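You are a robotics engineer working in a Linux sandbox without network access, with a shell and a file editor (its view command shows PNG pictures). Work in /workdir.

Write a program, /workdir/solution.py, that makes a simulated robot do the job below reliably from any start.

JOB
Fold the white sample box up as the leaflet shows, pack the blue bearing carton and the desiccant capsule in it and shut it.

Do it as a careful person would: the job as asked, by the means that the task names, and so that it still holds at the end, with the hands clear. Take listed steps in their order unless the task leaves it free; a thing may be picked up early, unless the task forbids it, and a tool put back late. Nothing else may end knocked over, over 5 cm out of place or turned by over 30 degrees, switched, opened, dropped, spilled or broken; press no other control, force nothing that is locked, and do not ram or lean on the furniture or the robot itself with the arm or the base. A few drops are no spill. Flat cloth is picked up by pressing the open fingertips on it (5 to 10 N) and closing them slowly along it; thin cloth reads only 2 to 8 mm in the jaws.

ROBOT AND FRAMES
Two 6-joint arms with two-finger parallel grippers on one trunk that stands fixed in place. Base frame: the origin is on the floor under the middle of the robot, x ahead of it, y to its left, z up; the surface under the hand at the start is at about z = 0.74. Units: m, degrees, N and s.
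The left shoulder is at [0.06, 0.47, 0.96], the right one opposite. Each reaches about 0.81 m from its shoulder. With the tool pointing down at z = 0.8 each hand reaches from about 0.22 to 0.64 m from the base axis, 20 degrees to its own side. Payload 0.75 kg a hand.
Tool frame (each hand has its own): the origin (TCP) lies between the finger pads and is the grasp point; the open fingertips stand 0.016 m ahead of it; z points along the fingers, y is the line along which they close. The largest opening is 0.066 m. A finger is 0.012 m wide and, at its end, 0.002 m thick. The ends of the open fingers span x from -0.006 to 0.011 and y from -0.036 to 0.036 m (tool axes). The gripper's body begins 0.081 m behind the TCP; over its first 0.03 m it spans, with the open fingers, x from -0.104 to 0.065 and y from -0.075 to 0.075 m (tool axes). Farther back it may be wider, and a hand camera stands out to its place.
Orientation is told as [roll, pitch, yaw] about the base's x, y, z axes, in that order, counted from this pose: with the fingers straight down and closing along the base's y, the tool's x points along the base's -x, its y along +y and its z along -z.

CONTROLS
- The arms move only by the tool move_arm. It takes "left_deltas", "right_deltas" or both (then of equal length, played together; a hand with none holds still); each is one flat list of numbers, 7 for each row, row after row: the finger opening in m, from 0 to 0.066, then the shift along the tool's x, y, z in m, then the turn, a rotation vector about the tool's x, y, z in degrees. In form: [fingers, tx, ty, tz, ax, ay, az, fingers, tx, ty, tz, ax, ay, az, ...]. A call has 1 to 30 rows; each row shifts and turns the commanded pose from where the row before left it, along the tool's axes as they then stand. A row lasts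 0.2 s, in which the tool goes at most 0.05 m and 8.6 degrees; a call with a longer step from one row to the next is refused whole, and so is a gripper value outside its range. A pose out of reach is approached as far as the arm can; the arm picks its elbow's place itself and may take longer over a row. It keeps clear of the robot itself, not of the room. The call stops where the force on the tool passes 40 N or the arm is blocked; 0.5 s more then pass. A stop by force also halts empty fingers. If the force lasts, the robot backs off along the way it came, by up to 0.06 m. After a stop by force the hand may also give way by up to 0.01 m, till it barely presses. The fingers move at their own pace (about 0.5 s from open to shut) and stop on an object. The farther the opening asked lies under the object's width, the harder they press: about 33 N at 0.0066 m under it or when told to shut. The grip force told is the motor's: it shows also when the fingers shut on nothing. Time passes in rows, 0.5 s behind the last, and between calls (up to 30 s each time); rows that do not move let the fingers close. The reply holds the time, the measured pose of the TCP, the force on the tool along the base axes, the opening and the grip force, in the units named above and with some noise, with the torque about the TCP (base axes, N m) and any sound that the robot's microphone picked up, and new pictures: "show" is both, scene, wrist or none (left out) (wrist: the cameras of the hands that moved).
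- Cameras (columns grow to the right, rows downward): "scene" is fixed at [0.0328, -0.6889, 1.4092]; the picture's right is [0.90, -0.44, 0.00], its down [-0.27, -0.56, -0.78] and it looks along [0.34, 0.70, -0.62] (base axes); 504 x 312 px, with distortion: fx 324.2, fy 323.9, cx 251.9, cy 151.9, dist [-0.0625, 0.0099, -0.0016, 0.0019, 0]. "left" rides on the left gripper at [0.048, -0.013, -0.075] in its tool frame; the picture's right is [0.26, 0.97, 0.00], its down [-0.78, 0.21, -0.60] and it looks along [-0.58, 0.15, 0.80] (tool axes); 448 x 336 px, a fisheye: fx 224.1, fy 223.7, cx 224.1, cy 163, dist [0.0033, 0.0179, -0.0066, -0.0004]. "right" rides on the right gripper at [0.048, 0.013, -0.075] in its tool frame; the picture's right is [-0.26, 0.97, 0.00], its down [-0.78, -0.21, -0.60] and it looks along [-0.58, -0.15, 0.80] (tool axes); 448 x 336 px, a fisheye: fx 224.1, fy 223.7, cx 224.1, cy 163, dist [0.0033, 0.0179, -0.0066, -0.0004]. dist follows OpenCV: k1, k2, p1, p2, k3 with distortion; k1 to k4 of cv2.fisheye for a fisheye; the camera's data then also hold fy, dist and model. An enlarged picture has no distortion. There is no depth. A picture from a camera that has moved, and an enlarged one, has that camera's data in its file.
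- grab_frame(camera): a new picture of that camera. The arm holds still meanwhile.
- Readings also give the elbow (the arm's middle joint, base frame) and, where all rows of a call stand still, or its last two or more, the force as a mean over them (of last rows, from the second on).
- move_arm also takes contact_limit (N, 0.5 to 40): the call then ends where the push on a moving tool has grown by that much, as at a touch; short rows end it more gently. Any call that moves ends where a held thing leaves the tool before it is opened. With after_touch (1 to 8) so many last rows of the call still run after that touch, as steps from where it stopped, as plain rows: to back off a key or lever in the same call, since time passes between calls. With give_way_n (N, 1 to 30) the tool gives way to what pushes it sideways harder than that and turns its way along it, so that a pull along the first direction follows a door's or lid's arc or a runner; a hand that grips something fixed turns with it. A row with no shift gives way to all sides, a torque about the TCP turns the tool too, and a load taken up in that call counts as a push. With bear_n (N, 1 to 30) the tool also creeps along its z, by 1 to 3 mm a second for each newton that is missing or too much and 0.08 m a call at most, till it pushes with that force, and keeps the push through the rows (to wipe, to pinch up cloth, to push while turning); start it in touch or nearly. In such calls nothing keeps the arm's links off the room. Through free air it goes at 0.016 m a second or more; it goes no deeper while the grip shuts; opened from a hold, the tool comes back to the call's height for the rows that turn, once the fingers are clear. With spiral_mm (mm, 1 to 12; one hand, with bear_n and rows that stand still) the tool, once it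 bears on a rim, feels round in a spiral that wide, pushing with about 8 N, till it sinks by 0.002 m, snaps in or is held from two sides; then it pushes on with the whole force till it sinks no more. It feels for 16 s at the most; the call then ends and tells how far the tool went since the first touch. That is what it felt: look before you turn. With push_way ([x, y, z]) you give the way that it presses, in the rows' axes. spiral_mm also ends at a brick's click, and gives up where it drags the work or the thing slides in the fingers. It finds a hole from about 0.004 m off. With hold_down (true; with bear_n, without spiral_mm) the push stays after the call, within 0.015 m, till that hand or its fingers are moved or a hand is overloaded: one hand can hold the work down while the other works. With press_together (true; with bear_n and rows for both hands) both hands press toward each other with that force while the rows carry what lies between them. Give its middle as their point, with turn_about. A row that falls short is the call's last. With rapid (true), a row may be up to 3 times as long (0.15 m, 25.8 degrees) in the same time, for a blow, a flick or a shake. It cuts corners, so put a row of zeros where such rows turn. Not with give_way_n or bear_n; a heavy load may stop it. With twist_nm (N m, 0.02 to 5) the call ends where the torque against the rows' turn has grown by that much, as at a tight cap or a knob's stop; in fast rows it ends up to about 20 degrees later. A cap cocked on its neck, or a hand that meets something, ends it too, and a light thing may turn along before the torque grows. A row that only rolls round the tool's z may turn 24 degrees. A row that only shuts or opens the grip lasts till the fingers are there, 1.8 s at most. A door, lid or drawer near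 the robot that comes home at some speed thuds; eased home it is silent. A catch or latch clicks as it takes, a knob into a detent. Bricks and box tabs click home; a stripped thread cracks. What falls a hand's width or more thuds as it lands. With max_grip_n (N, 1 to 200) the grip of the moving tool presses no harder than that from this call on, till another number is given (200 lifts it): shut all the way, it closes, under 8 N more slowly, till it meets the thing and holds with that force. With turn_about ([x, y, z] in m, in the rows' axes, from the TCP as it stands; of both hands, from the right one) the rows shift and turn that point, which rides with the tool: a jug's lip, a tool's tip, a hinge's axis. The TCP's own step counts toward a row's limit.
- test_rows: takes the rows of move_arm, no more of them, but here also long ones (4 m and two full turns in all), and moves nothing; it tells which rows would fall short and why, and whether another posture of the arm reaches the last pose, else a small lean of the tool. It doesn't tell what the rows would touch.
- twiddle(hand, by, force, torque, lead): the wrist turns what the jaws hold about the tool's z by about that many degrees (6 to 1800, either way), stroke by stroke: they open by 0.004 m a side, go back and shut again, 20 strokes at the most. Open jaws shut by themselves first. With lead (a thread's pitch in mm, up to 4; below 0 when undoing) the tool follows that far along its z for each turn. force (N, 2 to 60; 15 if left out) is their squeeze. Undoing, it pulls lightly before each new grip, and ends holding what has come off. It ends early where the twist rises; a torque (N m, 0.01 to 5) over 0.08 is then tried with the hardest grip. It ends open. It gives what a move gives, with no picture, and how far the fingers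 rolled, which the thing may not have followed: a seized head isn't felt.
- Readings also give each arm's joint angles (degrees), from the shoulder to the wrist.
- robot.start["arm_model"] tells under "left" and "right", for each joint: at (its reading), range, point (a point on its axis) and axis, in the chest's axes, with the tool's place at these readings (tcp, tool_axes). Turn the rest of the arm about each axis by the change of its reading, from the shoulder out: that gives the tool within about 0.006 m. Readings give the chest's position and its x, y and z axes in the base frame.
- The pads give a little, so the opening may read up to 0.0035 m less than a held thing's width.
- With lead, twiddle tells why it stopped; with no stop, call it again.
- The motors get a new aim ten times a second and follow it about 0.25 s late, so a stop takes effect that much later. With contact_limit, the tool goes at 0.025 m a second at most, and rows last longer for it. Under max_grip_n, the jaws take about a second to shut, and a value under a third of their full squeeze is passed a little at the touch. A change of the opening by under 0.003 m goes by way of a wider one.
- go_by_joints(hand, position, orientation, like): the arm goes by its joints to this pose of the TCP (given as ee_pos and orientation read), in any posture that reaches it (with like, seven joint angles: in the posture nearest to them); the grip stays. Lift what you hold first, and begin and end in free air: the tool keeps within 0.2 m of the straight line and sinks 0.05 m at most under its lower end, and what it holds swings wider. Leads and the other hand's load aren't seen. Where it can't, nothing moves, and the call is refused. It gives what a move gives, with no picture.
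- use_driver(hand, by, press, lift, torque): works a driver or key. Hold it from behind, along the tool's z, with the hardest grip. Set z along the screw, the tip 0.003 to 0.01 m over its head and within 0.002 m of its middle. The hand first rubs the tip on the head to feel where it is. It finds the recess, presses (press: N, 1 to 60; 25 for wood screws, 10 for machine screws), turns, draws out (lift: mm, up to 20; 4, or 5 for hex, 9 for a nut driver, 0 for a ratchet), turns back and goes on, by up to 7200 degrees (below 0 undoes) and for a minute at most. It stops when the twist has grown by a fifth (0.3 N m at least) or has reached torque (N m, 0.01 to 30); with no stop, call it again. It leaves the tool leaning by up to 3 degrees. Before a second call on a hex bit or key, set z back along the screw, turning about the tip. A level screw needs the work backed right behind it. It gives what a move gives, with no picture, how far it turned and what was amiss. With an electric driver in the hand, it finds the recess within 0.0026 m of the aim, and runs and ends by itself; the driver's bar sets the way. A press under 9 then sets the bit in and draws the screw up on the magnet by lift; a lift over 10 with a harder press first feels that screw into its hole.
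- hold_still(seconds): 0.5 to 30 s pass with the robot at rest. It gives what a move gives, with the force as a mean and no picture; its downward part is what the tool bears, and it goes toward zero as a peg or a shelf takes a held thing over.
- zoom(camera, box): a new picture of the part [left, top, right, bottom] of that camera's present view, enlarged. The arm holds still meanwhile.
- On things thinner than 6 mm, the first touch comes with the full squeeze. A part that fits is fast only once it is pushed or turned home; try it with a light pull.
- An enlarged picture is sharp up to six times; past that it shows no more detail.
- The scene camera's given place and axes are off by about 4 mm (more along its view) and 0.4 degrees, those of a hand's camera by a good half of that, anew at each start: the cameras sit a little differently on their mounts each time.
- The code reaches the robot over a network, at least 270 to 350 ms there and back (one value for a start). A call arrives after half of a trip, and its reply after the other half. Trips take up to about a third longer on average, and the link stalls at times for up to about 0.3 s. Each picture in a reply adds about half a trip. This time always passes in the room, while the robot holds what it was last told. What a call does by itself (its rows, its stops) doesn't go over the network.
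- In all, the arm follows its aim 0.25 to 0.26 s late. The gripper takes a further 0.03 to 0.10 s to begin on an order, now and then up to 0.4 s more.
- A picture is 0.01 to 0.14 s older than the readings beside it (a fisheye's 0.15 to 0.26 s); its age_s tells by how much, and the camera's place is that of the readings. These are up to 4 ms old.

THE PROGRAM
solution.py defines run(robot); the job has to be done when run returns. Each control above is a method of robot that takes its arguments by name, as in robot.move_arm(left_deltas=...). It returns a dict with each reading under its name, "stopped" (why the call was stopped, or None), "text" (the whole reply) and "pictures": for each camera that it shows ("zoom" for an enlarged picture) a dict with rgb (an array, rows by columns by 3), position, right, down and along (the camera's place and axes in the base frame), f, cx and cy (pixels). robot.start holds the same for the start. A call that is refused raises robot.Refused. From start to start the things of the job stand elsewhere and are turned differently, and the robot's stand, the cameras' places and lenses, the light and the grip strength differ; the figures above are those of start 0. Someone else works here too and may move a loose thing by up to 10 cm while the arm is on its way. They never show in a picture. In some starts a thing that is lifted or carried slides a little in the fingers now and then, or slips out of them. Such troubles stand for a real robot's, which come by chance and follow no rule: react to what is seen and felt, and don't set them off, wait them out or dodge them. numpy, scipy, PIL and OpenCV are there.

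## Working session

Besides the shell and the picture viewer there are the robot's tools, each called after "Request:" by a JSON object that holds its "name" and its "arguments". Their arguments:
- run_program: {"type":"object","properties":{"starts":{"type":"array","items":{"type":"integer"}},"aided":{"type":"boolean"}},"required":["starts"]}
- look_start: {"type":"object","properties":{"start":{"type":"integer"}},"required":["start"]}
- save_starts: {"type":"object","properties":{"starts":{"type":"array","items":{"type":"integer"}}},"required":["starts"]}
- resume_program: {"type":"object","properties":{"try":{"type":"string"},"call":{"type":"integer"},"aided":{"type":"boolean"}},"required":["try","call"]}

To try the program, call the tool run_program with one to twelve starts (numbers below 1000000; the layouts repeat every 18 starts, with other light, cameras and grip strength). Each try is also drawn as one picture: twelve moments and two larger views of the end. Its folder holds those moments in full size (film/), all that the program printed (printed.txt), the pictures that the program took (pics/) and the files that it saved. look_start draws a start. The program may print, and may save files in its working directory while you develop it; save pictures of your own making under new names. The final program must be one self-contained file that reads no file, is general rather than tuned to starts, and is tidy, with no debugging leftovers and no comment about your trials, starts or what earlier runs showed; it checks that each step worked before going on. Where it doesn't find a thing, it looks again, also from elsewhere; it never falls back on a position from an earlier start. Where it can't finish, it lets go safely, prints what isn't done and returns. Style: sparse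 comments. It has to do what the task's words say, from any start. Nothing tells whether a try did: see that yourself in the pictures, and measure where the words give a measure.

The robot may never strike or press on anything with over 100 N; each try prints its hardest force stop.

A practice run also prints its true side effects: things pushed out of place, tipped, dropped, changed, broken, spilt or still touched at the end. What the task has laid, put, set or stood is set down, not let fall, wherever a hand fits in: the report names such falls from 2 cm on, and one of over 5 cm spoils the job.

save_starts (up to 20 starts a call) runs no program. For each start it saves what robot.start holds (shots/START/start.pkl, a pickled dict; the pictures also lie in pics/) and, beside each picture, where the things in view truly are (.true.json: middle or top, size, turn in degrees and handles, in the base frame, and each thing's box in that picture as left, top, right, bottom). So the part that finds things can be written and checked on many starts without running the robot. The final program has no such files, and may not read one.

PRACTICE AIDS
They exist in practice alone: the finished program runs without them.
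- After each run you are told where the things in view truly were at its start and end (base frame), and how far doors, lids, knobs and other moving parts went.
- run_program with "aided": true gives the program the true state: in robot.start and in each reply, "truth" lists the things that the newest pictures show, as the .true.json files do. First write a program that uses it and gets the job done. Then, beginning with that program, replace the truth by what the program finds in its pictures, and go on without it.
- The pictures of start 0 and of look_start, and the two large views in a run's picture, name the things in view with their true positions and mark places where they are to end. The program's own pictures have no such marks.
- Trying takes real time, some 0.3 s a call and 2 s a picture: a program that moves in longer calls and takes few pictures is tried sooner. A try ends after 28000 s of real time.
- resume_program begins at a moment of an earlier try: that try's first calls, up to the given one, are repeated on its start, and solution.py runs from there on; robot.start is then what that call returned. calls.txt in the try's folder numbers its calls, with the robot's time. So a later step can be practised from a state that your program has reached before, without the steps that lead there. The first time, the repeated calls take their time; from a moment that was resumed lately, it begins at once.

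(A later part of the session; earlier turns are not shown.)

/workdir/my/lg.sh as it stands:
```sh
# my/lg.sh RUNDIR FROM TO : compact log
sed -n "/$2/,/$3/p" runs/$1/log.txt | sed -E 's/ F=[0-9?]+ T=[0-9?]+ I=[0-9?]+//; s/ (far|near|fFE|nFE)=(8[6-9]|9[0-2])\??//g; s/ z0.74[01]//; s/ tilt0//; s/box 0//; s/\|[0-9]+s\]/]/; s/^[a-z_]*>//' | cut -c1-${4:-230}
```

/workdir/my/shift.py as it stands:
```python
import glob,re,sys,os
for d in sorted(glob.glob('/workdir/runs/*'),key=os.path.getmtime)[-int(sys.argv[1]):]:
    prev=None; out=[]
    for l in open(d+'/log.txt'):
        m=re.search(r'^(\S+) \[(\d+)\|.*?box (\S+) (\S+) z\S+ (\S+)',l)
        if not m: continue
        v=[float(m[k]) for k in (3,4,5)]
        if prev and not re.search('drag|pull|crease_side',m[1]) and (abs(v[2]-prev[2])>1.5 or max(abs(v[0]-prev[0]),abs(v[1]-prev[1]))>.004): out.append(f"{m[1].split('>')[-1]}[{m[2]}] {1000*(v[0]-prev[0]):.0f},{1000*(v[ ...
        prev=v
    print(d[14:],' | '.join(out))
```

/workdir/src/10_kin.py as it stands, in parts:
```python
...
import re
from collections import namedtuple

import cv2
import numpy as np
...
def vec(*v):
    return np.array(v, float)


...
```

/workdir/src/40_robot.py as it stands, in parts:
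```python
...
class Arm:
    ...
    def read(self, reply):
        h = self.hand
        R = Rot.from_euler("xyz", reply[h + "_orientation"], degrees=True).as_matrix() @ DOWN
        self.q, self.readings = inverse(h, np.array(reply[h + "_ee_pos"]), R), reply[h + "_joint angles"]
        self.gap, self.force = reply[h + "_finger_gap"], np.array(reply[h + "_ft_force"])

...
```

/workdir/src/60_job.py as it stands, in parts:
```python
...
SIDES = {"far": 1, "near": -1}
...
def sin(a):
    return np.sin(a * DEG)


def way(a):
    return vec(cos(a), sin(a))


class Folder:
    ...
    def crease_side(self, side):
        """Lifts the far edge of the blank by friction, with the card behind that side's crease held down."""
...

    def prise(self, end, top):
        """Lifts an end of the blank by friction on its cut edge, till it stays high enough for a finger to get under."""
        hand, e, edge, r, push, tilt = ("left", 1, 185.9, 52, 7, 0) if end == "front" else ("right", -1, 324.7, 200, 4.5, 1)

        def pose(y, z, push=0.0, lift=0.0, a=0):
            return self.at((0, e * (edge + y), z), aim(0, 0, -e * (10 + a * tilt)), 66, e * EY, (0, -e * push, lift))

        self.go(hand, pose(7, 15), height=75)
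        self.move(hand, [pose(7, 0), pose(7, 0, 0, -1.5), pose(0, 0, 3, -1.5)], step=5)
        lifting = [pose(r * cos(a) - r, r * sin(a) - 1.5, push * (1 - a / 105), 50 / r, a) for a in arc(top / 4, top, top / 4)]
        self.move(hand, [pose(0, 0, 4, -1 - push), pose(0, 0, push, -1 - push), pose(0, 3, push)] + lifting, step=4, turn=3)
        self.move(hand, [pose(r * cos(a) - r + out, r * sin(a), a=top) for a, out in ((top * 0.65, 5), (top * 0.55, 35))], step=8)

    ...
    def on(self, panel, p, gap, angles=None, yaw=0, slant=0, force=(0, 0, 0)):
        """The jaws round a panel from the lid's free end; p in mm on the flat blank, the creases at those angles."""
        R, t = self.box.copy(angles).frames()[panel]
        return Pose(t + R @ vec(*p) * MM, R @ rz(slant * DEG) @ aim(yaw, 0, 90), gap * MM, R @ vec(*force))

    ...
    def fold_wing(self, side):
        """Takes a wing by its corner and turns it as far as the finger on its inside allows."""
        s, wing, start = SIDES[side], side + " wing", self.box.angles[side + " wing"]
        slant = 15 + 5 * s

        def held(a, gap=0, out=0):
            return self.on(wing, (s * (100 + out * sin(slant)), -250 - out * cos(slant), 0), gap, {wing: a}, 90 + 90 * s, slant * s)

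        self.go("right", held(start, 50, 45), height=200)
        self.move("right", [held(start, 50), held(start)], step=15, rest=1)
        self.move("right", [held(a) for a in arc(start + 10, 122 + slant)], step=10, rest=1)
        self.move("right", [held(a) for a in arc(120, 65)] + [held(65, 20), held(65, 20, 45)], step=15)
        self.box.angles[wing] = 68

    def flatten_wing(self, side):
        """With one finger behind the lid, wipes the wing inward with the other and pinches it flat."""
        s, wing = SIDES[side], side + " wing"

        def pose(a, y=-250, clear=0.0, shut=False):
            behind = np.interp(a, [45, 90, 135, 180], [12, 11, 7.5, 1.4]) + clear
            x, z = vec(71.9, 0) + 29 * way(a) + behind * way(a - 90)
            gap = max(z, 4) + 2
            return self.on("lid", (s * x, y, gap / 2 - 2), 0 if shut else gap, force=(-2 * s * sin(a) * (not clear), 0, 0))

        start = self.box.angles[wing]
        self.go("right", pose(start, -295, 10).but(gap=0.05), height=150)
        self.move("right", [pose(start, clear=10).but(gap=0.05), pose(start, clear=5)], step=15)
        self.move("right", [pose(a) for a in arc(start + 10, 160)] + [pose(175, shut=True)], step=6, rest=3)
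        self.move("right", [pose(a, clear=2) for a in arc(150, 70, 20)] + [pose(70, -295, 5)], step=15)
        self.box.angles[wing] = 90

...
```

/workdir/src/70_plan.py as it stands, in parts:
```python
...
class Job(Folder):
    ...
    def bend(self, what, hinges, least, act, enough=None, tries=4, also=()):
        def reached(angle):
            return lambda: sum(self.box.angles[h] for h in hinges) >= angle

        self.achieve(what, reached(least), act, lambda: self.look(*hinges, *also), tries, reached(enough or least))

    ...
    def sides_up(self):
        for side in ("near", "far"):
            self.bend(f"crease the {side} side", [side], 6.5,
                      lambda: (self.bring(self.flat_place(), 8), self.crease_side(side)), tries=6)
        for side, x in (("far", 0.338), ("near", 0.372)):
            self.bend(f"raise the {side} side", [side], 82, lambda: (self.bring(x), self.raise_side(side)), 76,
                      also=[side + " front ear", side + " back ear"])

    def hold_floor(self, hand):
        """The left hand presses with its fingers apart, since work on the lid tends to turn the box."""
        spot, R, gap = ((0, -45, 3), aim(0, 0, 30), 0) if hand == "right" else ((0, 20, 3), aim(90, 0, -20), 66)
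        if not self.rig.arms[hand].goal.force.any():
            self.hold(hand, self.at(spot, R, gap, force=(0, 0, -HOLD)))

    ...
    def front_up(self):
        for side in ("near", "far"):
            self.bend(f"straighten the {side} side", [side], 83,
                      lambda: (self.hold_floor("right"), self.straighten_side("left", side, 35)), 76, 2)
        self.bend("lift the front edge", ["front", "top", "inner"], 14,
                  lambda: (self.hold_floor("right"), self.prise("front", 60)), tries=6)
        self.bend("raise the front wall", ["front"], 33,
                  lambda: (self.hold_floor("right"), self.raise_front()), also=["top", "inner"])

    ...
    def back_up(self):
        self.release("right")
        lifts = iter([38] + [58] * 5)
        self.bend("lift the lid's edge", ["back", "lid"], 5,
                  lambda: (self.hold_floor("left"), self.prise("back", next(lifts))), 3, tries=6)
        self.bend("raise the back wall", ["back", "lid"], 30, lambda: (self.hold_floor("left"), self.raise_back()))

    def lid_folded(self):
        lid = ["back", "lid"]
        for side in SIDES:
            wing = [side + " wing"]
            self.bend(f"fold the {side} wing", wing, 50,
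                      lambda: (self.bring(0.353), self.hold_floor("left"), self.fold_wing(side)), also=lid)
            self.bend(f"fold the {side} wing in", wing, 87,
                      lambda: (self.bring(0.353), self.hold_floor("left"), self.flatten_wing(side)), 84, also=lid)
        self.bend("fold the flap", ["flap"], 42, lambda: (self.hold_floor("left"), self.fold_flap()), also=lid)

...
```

```bash
cd /workdir; python3 my/brief.py 6; python3 my/shift.py 6; cat runs/106_start2025/printed.txt | tail -3; sh my/lg.sh 106_start2025 "CHECKPOINT lid" "CHECKPOINT packed" 400 | sed 's/|r.*//; s/B=.*nW=[0-9?]*//' | cut -c1-200
```

```text
== 106_start2024 survey 33 clear 46 place 82 sides 158 front_ears 187 front 213 rolled 234 back_ears 258 back 274 lid 309 packed 342 shut 359
   repeats: {'slide the box into place': 4} | worst 2 mm, q>=0.34
   28^sight False | offset -5... 11 | 77^sight False | offset -5... 12
   far=84 near=86 F=28 T=44 I=21 B=20 L=9? Fl=53 fW=93? nW=89 END T=89 I=91 B=87 L=93 Fl=87 fW=92 nW=88
== 106_start2029 survey 31 clear 54 place 116 sides 198 front_ears 227 front 253 rolled 274 back_ears 289 back 305 lid 351 packed 384 shut 401
   repeats: {'slide the box into place': 6} | worst 2 mm, q>=0.35
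   offset 2.1.. 11 | 111^sight False | offset 4.1.. 11 | 138:U
   far=85 near=86 F=26 T=44 I=23 B=22 L=12? Fl=54 fW=91? nW=92 END T=90 I=89 B=87 L=93 Fl=87 fW=90 nW=91
== 106_start2025 survey 33 clear 46 place 96 sides 196 front_ears 225 front 258 rolled 278 back_ears 293 back 309 lid 355 packed 402 shut 419
   repeats: {'slide the box into place': 6, 'crease the near side': 2, 'lift the front edge': 2, 'pack the carton': 2} | worst 2 mm, q>=0.29
   offset -5... 12 | offset -4... 12 | STOP carry[363 lost
   far=84 near=86 F=26 T=56 I=6 B=22 L=11 Fl=54 fW=92? nW=92 END T=90 I=89 B=88 L=93 Fl=87 fW=92 nW=92
== 106_start2023 survey 33 clear 46 place 93 sides 158 front_ears 187 front 213 rolled 234 back_ears 249 back 265 lid 365 packed 396 shut 413
   repeats: {'slide the box into place': 7, 'fold the far wing in': 4} | worst 2 mm, q>=0.28
   offset 1.8.. 12 | offset 2.2.. 12
   far=84 near=87 F=26 T=52 I=15 B=20 L=8? Fl=53 fW=84? nW=92 END T=89 I=92 B=87 L=93 Fl=86? fW=88 nW=91
== 106_start2028 survey 33 clear 46 place 110 sides 209 front_ears 238 front 285 rolled 305 back_ears 320 back 336 lid 371 packed 402 shut 419
   repeats: {'slide the box into place': 7, 'lift the front edge': 4} | worst 2 mm, q>=0.33
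   offset -7... 12 | offset -6... 12
   far=83 near=85 F=26 T=54 I=24 B=20 L=12? Fl=54 fW=93? nW=92 END T=90 I=89 B=87 L=93 Fl=87 fW=92 nW=92
== 106_start2021 survey 33 clear 56 place 130 sides 232 front_ears 262 front 288 rolled 313 back_ears 337 back 353 lid 388 packed 419 shut 436
   repeats: {'slide the box into place': 8, 'crease the far side': 2} | worst 2 mm, q>=0.33
   offset -2... 11 | 125^sight False | offset -2... 12 | 203:fFE:15 | 293:U | STOP roll_front[302 lost
   far=84 near=85 F=27 T=54 I=16 B=22 L=13 Fl=51 fW=92? nW=88 END T=88 I=92 B=87 L=93 Fl=87 fW=91 nW=88
106_start2024 raise_side[150] 6,3,1 | flatten_wing[284] -5,-3,-3 | flatten_wing[298] 5,2,3
106_start2029 raise_side[190] 5,3,0 | flatten_wing[315] -3,-2,-2 | flatten_wing[340] 3,0,2
106_start2025 raise_side[188] 4,2,0 | flatten_wing[319] -4,-3,-3 | flatten_wing[344] 3,2,2
106_start2023 flatten_wing[275] -4,-2,-3 | flatten_wing[293] -8,-4,-6 | flatten_wing[311] -8,-4,-5 | flatten_wing[329] -8,-4,-6 | flatten_wing[354] 2,0,2 | flatten_wing[355] -4,-1,-3 | tuck_flap[402] -2,6,0
106_start2028 raise_side[201] 6,4,1 | flatten_wing[346] -4,-3,-3 | flatten_wing[360] 3,1,2 | tuck_flap[408] -2,4,1
106_start2021 raise_side[224] 4,3,1 | flatten_wing[363] -5,-4,-4 | flatten_wing[377] 4,1,2 | tuck_flap[427] 0,-4,0
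   ## heard click, click
trying to pack the carton: the carton is not square in the fingers
DONE
CHECKPOINT lid call 355
release [356] .359 -0.069 1.7  |l*[-3 19 17] e[-1 2 -6] g66 F[ 11 -16 -7] 
go [357] .359 -0.069 1.7  |l*[-50 241 212] e[-0 2 2] g66 F[ 10 -10 -0] 
^locate carton [ 0.542  0.232 -3.019] true [0.54  0.23  1.571]
^spot carton [ 0.542  0.232 -3.019] true [0.54  0.23  1.571]
^locate capsule [0.47  0.181 0.   ] true [ 0.469  0.18  -2.391]
^spot capsule [0.47  0.181 0.   ] true [ 0.469  0.18  -2.391]
go [359] .359 -0.069 1.7  |l*[195 297 61] e[ 1 1 -1] g66 F[ 4 -2 4] 
^locate carton [0.54  0.23  3.142] true [0.54  0.23  1.571]
pick [361] .359 -0.069 1.7  |l*[193 294  8] e[2 0 0] g66 F[-13  4  5] 
pick [362] .359 -0.069 1.7  |l*[195 294  8] e[ 4 -0 0] g52 F[-13  3  4] 
carry [363] .359 -0.069 1.7  |l*[132 296 36] e[132 196 -34] g0 F[-11  4  3] 
let_go [366] .359 -0.069 1.7  |l*[133 317 111] e[ 1 -0 -1] g0 F[-1 -1 -8] 
let_go [367] .359 -0.069 1.7  |l [134 316 112] e[ 1 -1 0] g0 F[ 1 0 -8] 
go [368] .359 -0.069 1.7  |l*[-88 113 160] e[ 0 0 -0] g66 F[-8 11 -1] 
go [369] .359 -0.069 1.7  |l [-88 113 160] e[ 0 0 -0] g66 F[-7 8 -0] 
^err -0 1 -0  q0.29
go [373] .359 -0.069 1.7  |l*[-48 238 213] e[-0 -2 3] g66 F[ 10 -10 -1] 
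^locate carton [ 0.54   0.233 -3.054] true [0.538 0.23  1.553]
^spot carton [ 0.54   0.233 -3.054] true [0.538 0.23  1.553]
^locate capsule [0.47  0.181 0.   ] true [ 0.469  0.18  -2.391]
^spot capsule [0.47  0.181 0.   ] true [ 0.469  0.18  -2.391]
^after pack the carton
go [375] .359 -0.069 1.7  |l*[194 296 63] e[-0 0 1] g66 F[ 3 -0 4] 
^locate carton [0.539 0.231 3.124] true [0.538 0.23  1.553]
pick [377] .359 -0.069 1.7  |l*[193 293  7] e[ 1 -1 -1] g66 F[-14  4  5] 
pick [378] .359 -0.069 1.7  |l*[195 293  7] e[ 2 -1 -1] g52 F[-13  4  4] 
carry [379] .359 -0.069 1.7  |l*[ 0 100 68] e[ 0 0 -2] g52 F[-9 10 1] 
carry [380] .359 -0.069 1.7  |l*[ 0 -36 19] e[ 0 2 -4] g52 F[-4 6 4] 
set_down [381] .360 -0.070 1.7  |l*[ 2 -40 12] e[ 2 -2 3] g52 F[-5 10 7] 
set_down [382] .360 -0.070 1.7  |l*[ -0 -37 61] e[-0 1 -9] g64 F[-0 -1 -8] 
go [383] .360 -0.070 1.7  |l*[-85 112 158] e[ 1 -0 -2] g64 F[ 8 -13 -4] 
^err 0 1 -0  q0.30
go [387] .360 -0.070 1.7  |l*[-49 241 212] e[ 0 -0 2] g64 F[ 10 -11 -1] 
^locate carton [ 0.359 -0.109  3.176] true [ 0.357 -0.107  1.606]
^spot carton [ 0.359 -0.109  3.176] true [ 0.357 -0.107  1.606]
^locate capsule [0.47  0.181 0.   ] true [ 0.469  0.18  -2.391]
^spot capsule [0.47  0.181 0.   ] true [ 0.469  0.18  -2.391]
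^after pack the carton
go [389] .360 -0.070 1.7  |l*[122 248 60] e[ 1 -0 -2] g64 F[ 3 -1 6] 
^locate capsule [0.469 0.181 0.   ] true [ 0.469  0.18  -2.391]
pick [391] .360 -0.070 1.7  |l*[121 248  8] e[ 1 -0 -0] g57 F[-5 3 5] 
pick [392] .360 -0.070 1.7  |l*[121 248  8] e[ 1 -0 -0] g35 F[-4 3 5] 
carry [393] .360 -0.070 1.7  |l*[ 1 17 53] e[ 1 -0 -0] g35 F[-8 11 4] 
carry [394] .360 -0.070 1.7  |l*[ 1 17 24] e[ 1 -0 1] g35 F[-2 4 5] 
set_down [395] .360 -0.070 1.7  |l*[ 1 16 12] e[ 1 -1 2] g35 F[-7 12 7] 
set_down [396] .360 -0.070 1.7  |l*[-0 18 64] e[-0 1 -6] g48 F[ 0 -0 -8] 
go [397] .360 -0.070 1.7  |l*[-88 113 158] e[-0 -1 -2] g66 F[ 9 -12 -3] 
^err -0 0 -0  q0.30
go [401] .360 -0.070 1.7  |l*[-48 241 211] e[ 1 -1 1] g66 F[ 11 -10 -0] 
^locate carton [ 0.359 -0.11   3.176] true [ 0.357 -0.108  1.606]
^spot carton [ 0.359 -0.11   3.176] true [ 0.357 -0.108  1.606]
^locate capsule [ 0.357 -0.055  0.   ] true [ 0.356 -0.054 -2.182]
^spot capsule [ 0.357 -0.055  0.   ] true [ 0.356 -0.054 -2.182]
^after pack the capsule
CHECKPOINT packed call 402
```

View /workdir/runs/106_start2025/film.png

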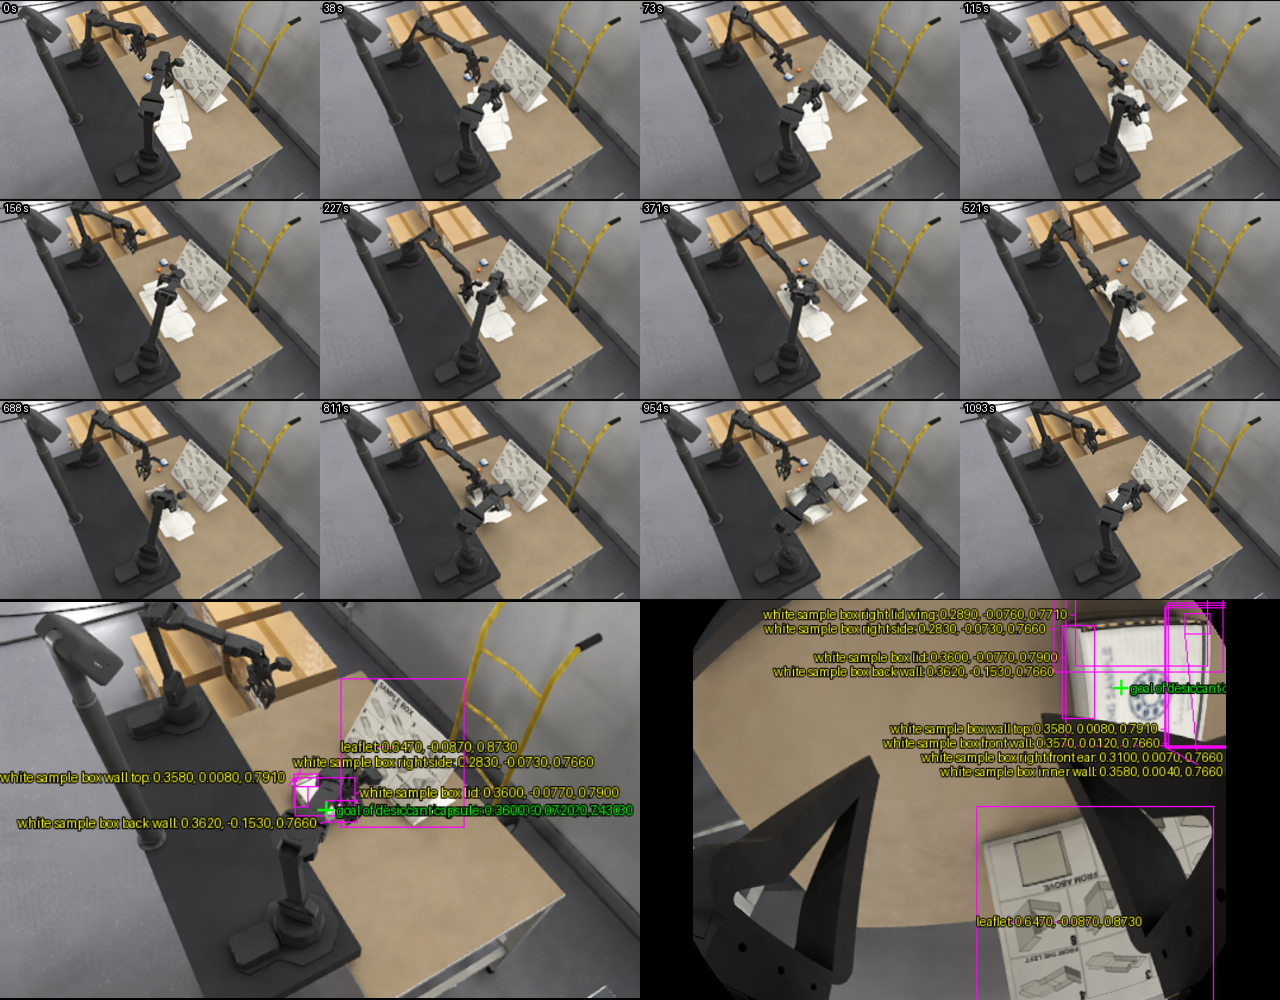

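```bash
cd /workdir; sh my/lg.sh 106_start2023 "CHECKPOINT back call" "CHECKPOINT lid" 400 | grep "wing" | sed 's/fBE=..?* //; s/nBE=..?* //; s/|l.*F\[\(.*\)\] |r/L[\1] |r/' | cut -c1-170 | head -24; sh my/lg.sh 106_start2028 "CHECKPOINT front ears" "CHECKPOINT front call" 400 | grep "prise\|after" | sed 's/fBE=[-0-9?]* //; s/nBE=[-0-9?]* //; s/|r.*//' | cut -c1-170; sed -n 1,60p src/20_model.py
```

```text
fold_wing [267] .349 -0.067 2.3 B=30? L=11 L[ 0 0 25] |r*[ 98 -213 104] e[-2 -0 -3] g2 F[4 0 3] 
fold_wing [268] .348 -0.068 1.1 B=30? Fl=-17 fW=138 L[ 1 -1 25] |r*[ 52 -203 120] e[ 2 -2 0] g2 F[13 1 -7] 
fold_wing [269] .348 -0.067 1.5 B=29 Fl=-5 fW=67 L[ 0 -0 24] |r*[ 90 -220 163] e[ 0 -1 -1] g20 F[-0 1 -7] 
^after fold the far wing
flatten_wing [274] .348 -0.067 1.5 B=29? L=5 Fl=-5 fW=67 L[-0 -0 24] |r*[ 98 -217  99] e[ 0 0 -2] g23 F[11 -0 -7] 
flatten_wing [275] .344 -0.069 -1.7 B=29? L=5 Fl=-5 fW=158 L[-4 7 25] |r*[ 49 -224  98] e[ 6 -2 3] g8 F[ 6 -1 4] 
flatten_wing [276] .343 -0.069 -1.7 B=29 L=5? Fl=-5 fW=84 L[-4 6 24] |r*[ 97 -253 127] e[-0 1 0] g24 F[-1 1 -7] 
^after fold the far wing in
flatten_wing [292] .352 -0.069 0.0 B=28? L=7 Fl=-5 fW=84 L[ 2 -5 23] |r*[ 91 -214 104] e[ 1 1 -1] g30 F[11 -0 -7] 
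flatten_wing [293] .344 -0.073 -5.8 B=28? L=11 Fl=-5 fW=101 L[ 1 -2 25] |r*[ 53 -225 100] e[ 9 -3 5] g0 F[ 7 -3 5] 
flatten_wing [294] .343 -0.074 -6.3 B=30 L=11? Fl=-5 fW=84 L[ 2 -3 24] |r*[ 97 -250 128] e[-0 3 1] g24 F[-0 1 -7] 
^after fold the far wing in
flatten_wing [310] .352 -0.066 0.6 B=29? L=8 Fl=-5 fW=84 L[ 0 -3 22] |r*[ 92 -211 106] e[ 1 1 -1] g30 F[12 -1 -7] 
flatten_wing [311] .344 -0.070 -4.6 B=29? L=3 Fl=-5 fW=136 L[ 3 -7 24] |r*[ 51 -225 100] e[ 8 -6 2] g0 F[ 7 -4 6] 
flatten_wing [312] .344 -0.070 -5.1 B=30 L=3? Fl=-5 fW=84 L[ 3 -6 23] |r*[ 97 -249 130] e[-1 1 -2] g24 F[-1 1 -8] 
^after fold the far wing in
flatten_wing [328] .351 -0.070 0.0 B=28? L=7 Fl=-5 fW=84 L[ 2 -4 23] |r*[ 89 -211 105] e[-2 2 -2] g30 F[11 -2 -7] 
flatten_wing [329] .343 -0.074 -5.7 B=28? Fl=-5 fW=141 L[ 0 -3 26] |r*[ 51 -226 100] e[ 8 -6 2] g0 F[ 8 -4 3] 
flatten_wing [330] .343 -0.074 -5.7 B=30 Fl=-5 fW=84 L[ 1 -4 24] |r*[ 97 -250 130] e[-0 0 -2] g24 F[ 1 1 -8] 
^after fold the far wing in
fold_wing [346] .351 -0.067 0.6 B=28? L=7 Fl=-5 fW=84? L[ 6 -8 20] |r*[ -97 -223  93] e[ 3 -0 -0] g2 F[-4 -2 1] 
fold_wing [347] .351 -0.066 0.6 B=28? L=7 Fl=-23 fW=84? nW=130 L[ 4 -5 20] |r*[ -54 -211 109] e[-0 -1 -1] g2 F[-12 -3  3] 
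fold_wing [348] .351 -0.066 1.1 B=30 L=7? Fl=-8 fW=84? nW=67 L[ 4 -5 20] |r*[ -85 -238 149] e[2 2 4] g20 F[-0 2 -8] 
^after fold the near wing
^after straighten the near side
^after straighten the far side
prise [252] .355 -0.073 0.0 far=84 fFE=80 near=85 nW=1? |l*[ -3 151  6] e[-3 -2 0] g66 F[-5 11 6] 
prise [253] .356 -0.074 0.0 F=1 far=84 fFE=80 near=85 nW=1? |l*[ -8 114 55] e[ -8 -14  6] g66 F[-8 11 1] 
prise [254] .356 -0.074 0.0 F=1 far=84 fFE=80 near=85 nW=1? |l*[ -2 180 33] e[-2 -0 -1] g66 F[ 8 -11 -5] 
^after lift the front edge
prise [259] .356 -0.074 0.0 far=84 fFE=80 near=85 nW=1? |l*[ -3 152  6] e[-3 -1 0] g66 F[-8 17 6] 
prise [260] .357 -0.075 0.0 far=84 fFE=80 near=85 nW=1? |l*[ -8 114 55] e[ -8 -13  6] g66 F[-7 11 1] 
prise [261] .357 -0.075 0.0 far=84 fFE=80 near=85 nW=1? |l*[ -0 180 34] e[-0 -0 -0] g66 F[ 9 -9 -6] 
^after lift the front edge
prise [266] .357 -0.075 0.0 far=84 fFE=80 near=85 nW=1? |l*[ -4 152  6] e[-4 -1 0] g66 F[-10 16  7] 
prise [267] .359 -0.076 -0.6 far=84 fFE=80 near=85 nW=1? |l*[ -6 115 55] e[ -6 -12  5] g66 F[-7 10 1] 
prise [268] .359 -0.076 -0.6 far=84 fFE=80 near=85 nW=1? |l*[ -1 180 34] e[-1 0 -0] g66 F[ 8 -11 -5] 
^after lift the front edge
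prise [273] .359 -0.076 -0.6 far=84 fFE=80 near=85 nW=1? |l*[ -0 152  6] e[-0 -1 0] g66 F[-8 16 9] 
prise [274] .359 -0.077 -1.1 T=15 I=57 far=84 fFE=80 near=85 nW=1? |l*[ 1 120 54] e[ 1 -8 5] g66 F[-7 13 4] 
prise [275] .359 -0.077 -1.1 T=3 I=26 far=84 fFE=80 near=85 nW=1? |l*[ -2 180 32] e[-2 -0 -2] g66 F[ 10 -11 -5] 
^after lift the front edge
^after raise the front wall
# ---------------------------------------------------------------- the blank
# Box frame: origin on the table under the middle of the floor panel, y toward the rolled front wall,
# x toward the "far" side wall. Outlines are in mm, anticlockwise.

HALF = 1.4 * MM


def mirrored(points):
    return [(-x, y) for x, y in points[::-1]]


def both_halves(points):
    return points + mirrored(points)


def make_panels():
    """name: (parent, point on the hinge, hinge axis, outline)"""
    panels = {
        "floor": (None, (0, 0), (1, 0), both_halves([(76.5, -81.6), (76.5, 81.6)])),
        "front": ("floor", (0, 81.6), (1, 0), both_halves([(76.5, 81.6), (77.8, 87.7), (77.8, 131.7), (73.6, 131.7)])),
        "top": ("front", (0, 130.7), (1, 0), both_halves([(73.6, 131.7), (73.5, 137.4)])),
        "inner": ("top", (0, 137.4), (1, 0), both_halves(
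            [(73.5, 137.4), (70.7, 185.9), (59.7, 185.9), (57.5, 188.9), (26.6, 188.9), (24.2, 185.9)])),
        "back": ("floor", (0, -81.6), (-1, 0), both_halves([(72.4, -131.2), (76.2, -131.2), (76.2, -81.6)])),
        "lid": ("back", (0, -130.7), (-1, 0), both_halves(
            [(67, -284.6), (72.4, -284.6), (72.4, -277.5), (72.4, -137.5), (72.4, -131.2)])),
        "flap": ("lid", (0, -283.6), (-1, 0), both_halves([(55.1, -324.7), (67, -284.6)])),
    }
    for side, s in (("far", 1), ("near", -1)):
        flip = list if s > 0 else mirrored
        panels[side] = ("floor", (76.5 * s, 0), (0, -s), flip(
            [(76.5, -79), (80.2, -79), (123.3, -79), (125.2, -79), (125.2, 79), (123.3, 79), (80.2, 79), (76.5, 79)]))
        panels[side + " front ear"] = (side, (0, 78.2), (1, 0), flip(
            [(80.2, 79), (123.3, 79), (123.3, 119.5), (113.4, 139.3), (80.2, 139.3)]))
        panels[side + " back ear"] = (side, (0, -78.2), (-1, 0), flip(
            [(80.2, -134.2), (113.3, -134.2), (123.3, -114.3), (123.3, -79), (80.2, -79)]))
        panels[side + " wing"] = ("lid", (71.9 * s, 0), (0, -s), flip(
            [(72.4, -277.5), (112.6, -261), (112.6, -181.8), (104.9, -166.2), (96.7, -153.5), (88, -144),
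             (80, -138.7), (72.4, -137.5)]))
    return {name: (parent, vec(*pivot, 0) * MM, vec(*axis, 0), np.array(outline) * MM)
            for name, (parent, pivot, axis, outline) in panels.items()}


PANELS = make_panels()
NAMES = list(PANELS)
HINGES = NAMES[1:]
SLOTS = [np.array([(a, 73.7), (a, 78.7), (b, 78.7), (b, 73.7)]) * MM for a, b in ((23.5, 60.6), (-60.6, -23.5))]


def within(outline, p):
    return cv2.pointPolygonTest((outline / MM).astype(np.float32), (float(p[0] / MM), float(p[1] / MM)), False) > 0


def sample_edges(step=4 * MM):
    """Points along all outlines: panel, place, outward normal, and the panel across a crease (-1 at a cut)."""
    found = []
    for k, name in enumerate(NAMES):
        for outline in [PANELS[name][3]] + (SLOTS if name == "floor" else []):
            for a, b in zip(outline, np.roll(outline, -1, 0)):
                length = np.linalg.norm(b - a)
```

```bash
cd /workdir; python3 - <<'E'
def sub(f,a,b):
    s=open(f).read(); assert s.count(a)==1,(f,a,s.count(a)); open(f,'w').write(s.replace(a,b))
sub('src/10_kin.py','from collections import namedtuple\n','from collections import namedtuple\nfrom itertools import cycle\n')
sub('src/60_job.py','def prise(self, end, top):','def prise(self, end, push, top):')
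sub('src/60_job.py','''hand, e, edge, r, push, tilt = ("left", 1, 185.9, 52, 7, 0) if end == "front" else ("right", -1, 324.7, 200, 4.5, 1)''',
'''hand, e, edge, r, tilt = ("left", 1, 185.9, 52, 0) if end == "front" else ("right", -1, 324.7, 200, 1)''')
sub('src/70_plan.py','''        self.bend("lift the front edge", ["front", "top", "inner"], 14,
                  lambda: (self.hold_floor("right"), self.prise("front", 60)), tries=6)''','''        pushes = cycle((7, 9, 11))
        self.bend("lift the front edge", ["front", "top", "inner"], 14,
                  lambda: (self.hold_floor("right"), self.prise("front", next(pushes), 60)), tries=12)''')
sub('src/70_plan.py','''        lifts = iter([38] + [58] * 5)
''','''        ways = cycle(((4.5, 38), (4.5, 58), (6, 58)))
''')
sub('src/70_plan.py','''self.prise("back", next(lifts))), 3, tries=6)''','''self.prise("back", *next(ways))), 3, tries=9)''')
sub('src/70_plan.py','''self.crease_side(side)), tries=6)''','''self.crease_side(side)), tries=10)''')
sub('src/70_plan.py','''self.flatten_wing(side)), 84, also=lid)''','''self.flatten_wing(side)), 81, also=lid)''')
sub('src/60_job.py','''        s, wing = SIDES[side], side + " wing"

        def pose(a, y=-250, clear=0.0, shut=False):
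            behind = np.interp(a, [45, 90, 135, 180], [12, 11, 7.5, 1.4]) + clear
            x, z = vec(71.9, 0) + 29 * way(a) + behind * way(a - 90)
            gap = max(z, 4) + 2
            return self.on("lid", (s * x, y, gap / 2 - 2), 0 if shut else gap, force=(-2 * s * sin(a) * (not clear), 0, 0))

        start = self.box.angles[wing]
''','''        s, wing, start = SIDES[side], side + " wing", self.box.angles[side + " wing"]

        def pose(a, y=-250, clear=0.0, shut=False):
            behind = np.interp(a, [45, 90, 135, 180], [12, 11, 7.5, 1.4]) + clear
            # The lid gives way sideways under the wipe, the more so the stiffer the wing already stands.
            shove = np.interp(a, [start + 10, 135], [0, np.interp(start, [70, 80], [13, 20])])
            x, z = vec(71.9 - shove, 0) + np.interp(a, [135, 170], [31, 29]) * way(a) + behind * way(a - 90)
            gap = max(z, 4) + 2
            return self.on("lid", (s * x, y, gap / 2 - 2), 0 if shut else gap, force=(-2 * s * sin(a) * (not clear), 0, 0))

''')
E
python3 build.py my/e4.py; LIM=8 LX=.4925 python3 my/mock.py 11 2>&1 | grep -v "box=.*l:root" | cut -c1-220
```

```text
  ! crease_side:1251<sides_up:1821<persist:1929 leaflet=8(r:rail w:leaflet)
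  ! crease_side:1251<sides_up:1821<persist:1929 leaflet=8(r:rail w:leaflet)
  ! fold_wing:1367<lid_folded:1886<persist:1929 box=-4(r:root- b:flap)
  ! fold_wing:1368<lid_folded:1886<persist:1929 box=-0(r:root- b:flap)
  ! flatten_wing:1384<lid_folded:1888<persist:1929 leaflet=6(r:bracket w:leaflet)
  ! flatten_wing:1385<lid_folded:1888<persist:1929 box=2(r:root- b:flap)
  ! flatten_wing:1386<lid_folded:1888<persist:1929 box=5(r:root- b:flap)
  ! fold_wing:1367<lid_folded:1886<persist:1929 box=-6(r:root+ b:flap)
  ! fold_wing:1368<lid_folded:1886<persist:1929 box=-3(r:root+ b:flap)
  ! flatten_wing:1385<lid_folded:1888<persist:1929 box=2(r:root- b:flap)
  ! flatten_wing:1386<lid_folded:1888<persist:1929 box=5(r:root- b:flap)
  ! lower_lid:1486<close:1899<shut:1903<persist:1929 box=-21(r:rail b:lid)
  ! lower_lid:1487<close:1899<shut:1903<persist:1929 box=-21(r:rail b:lid)
DONE
clock 800
```

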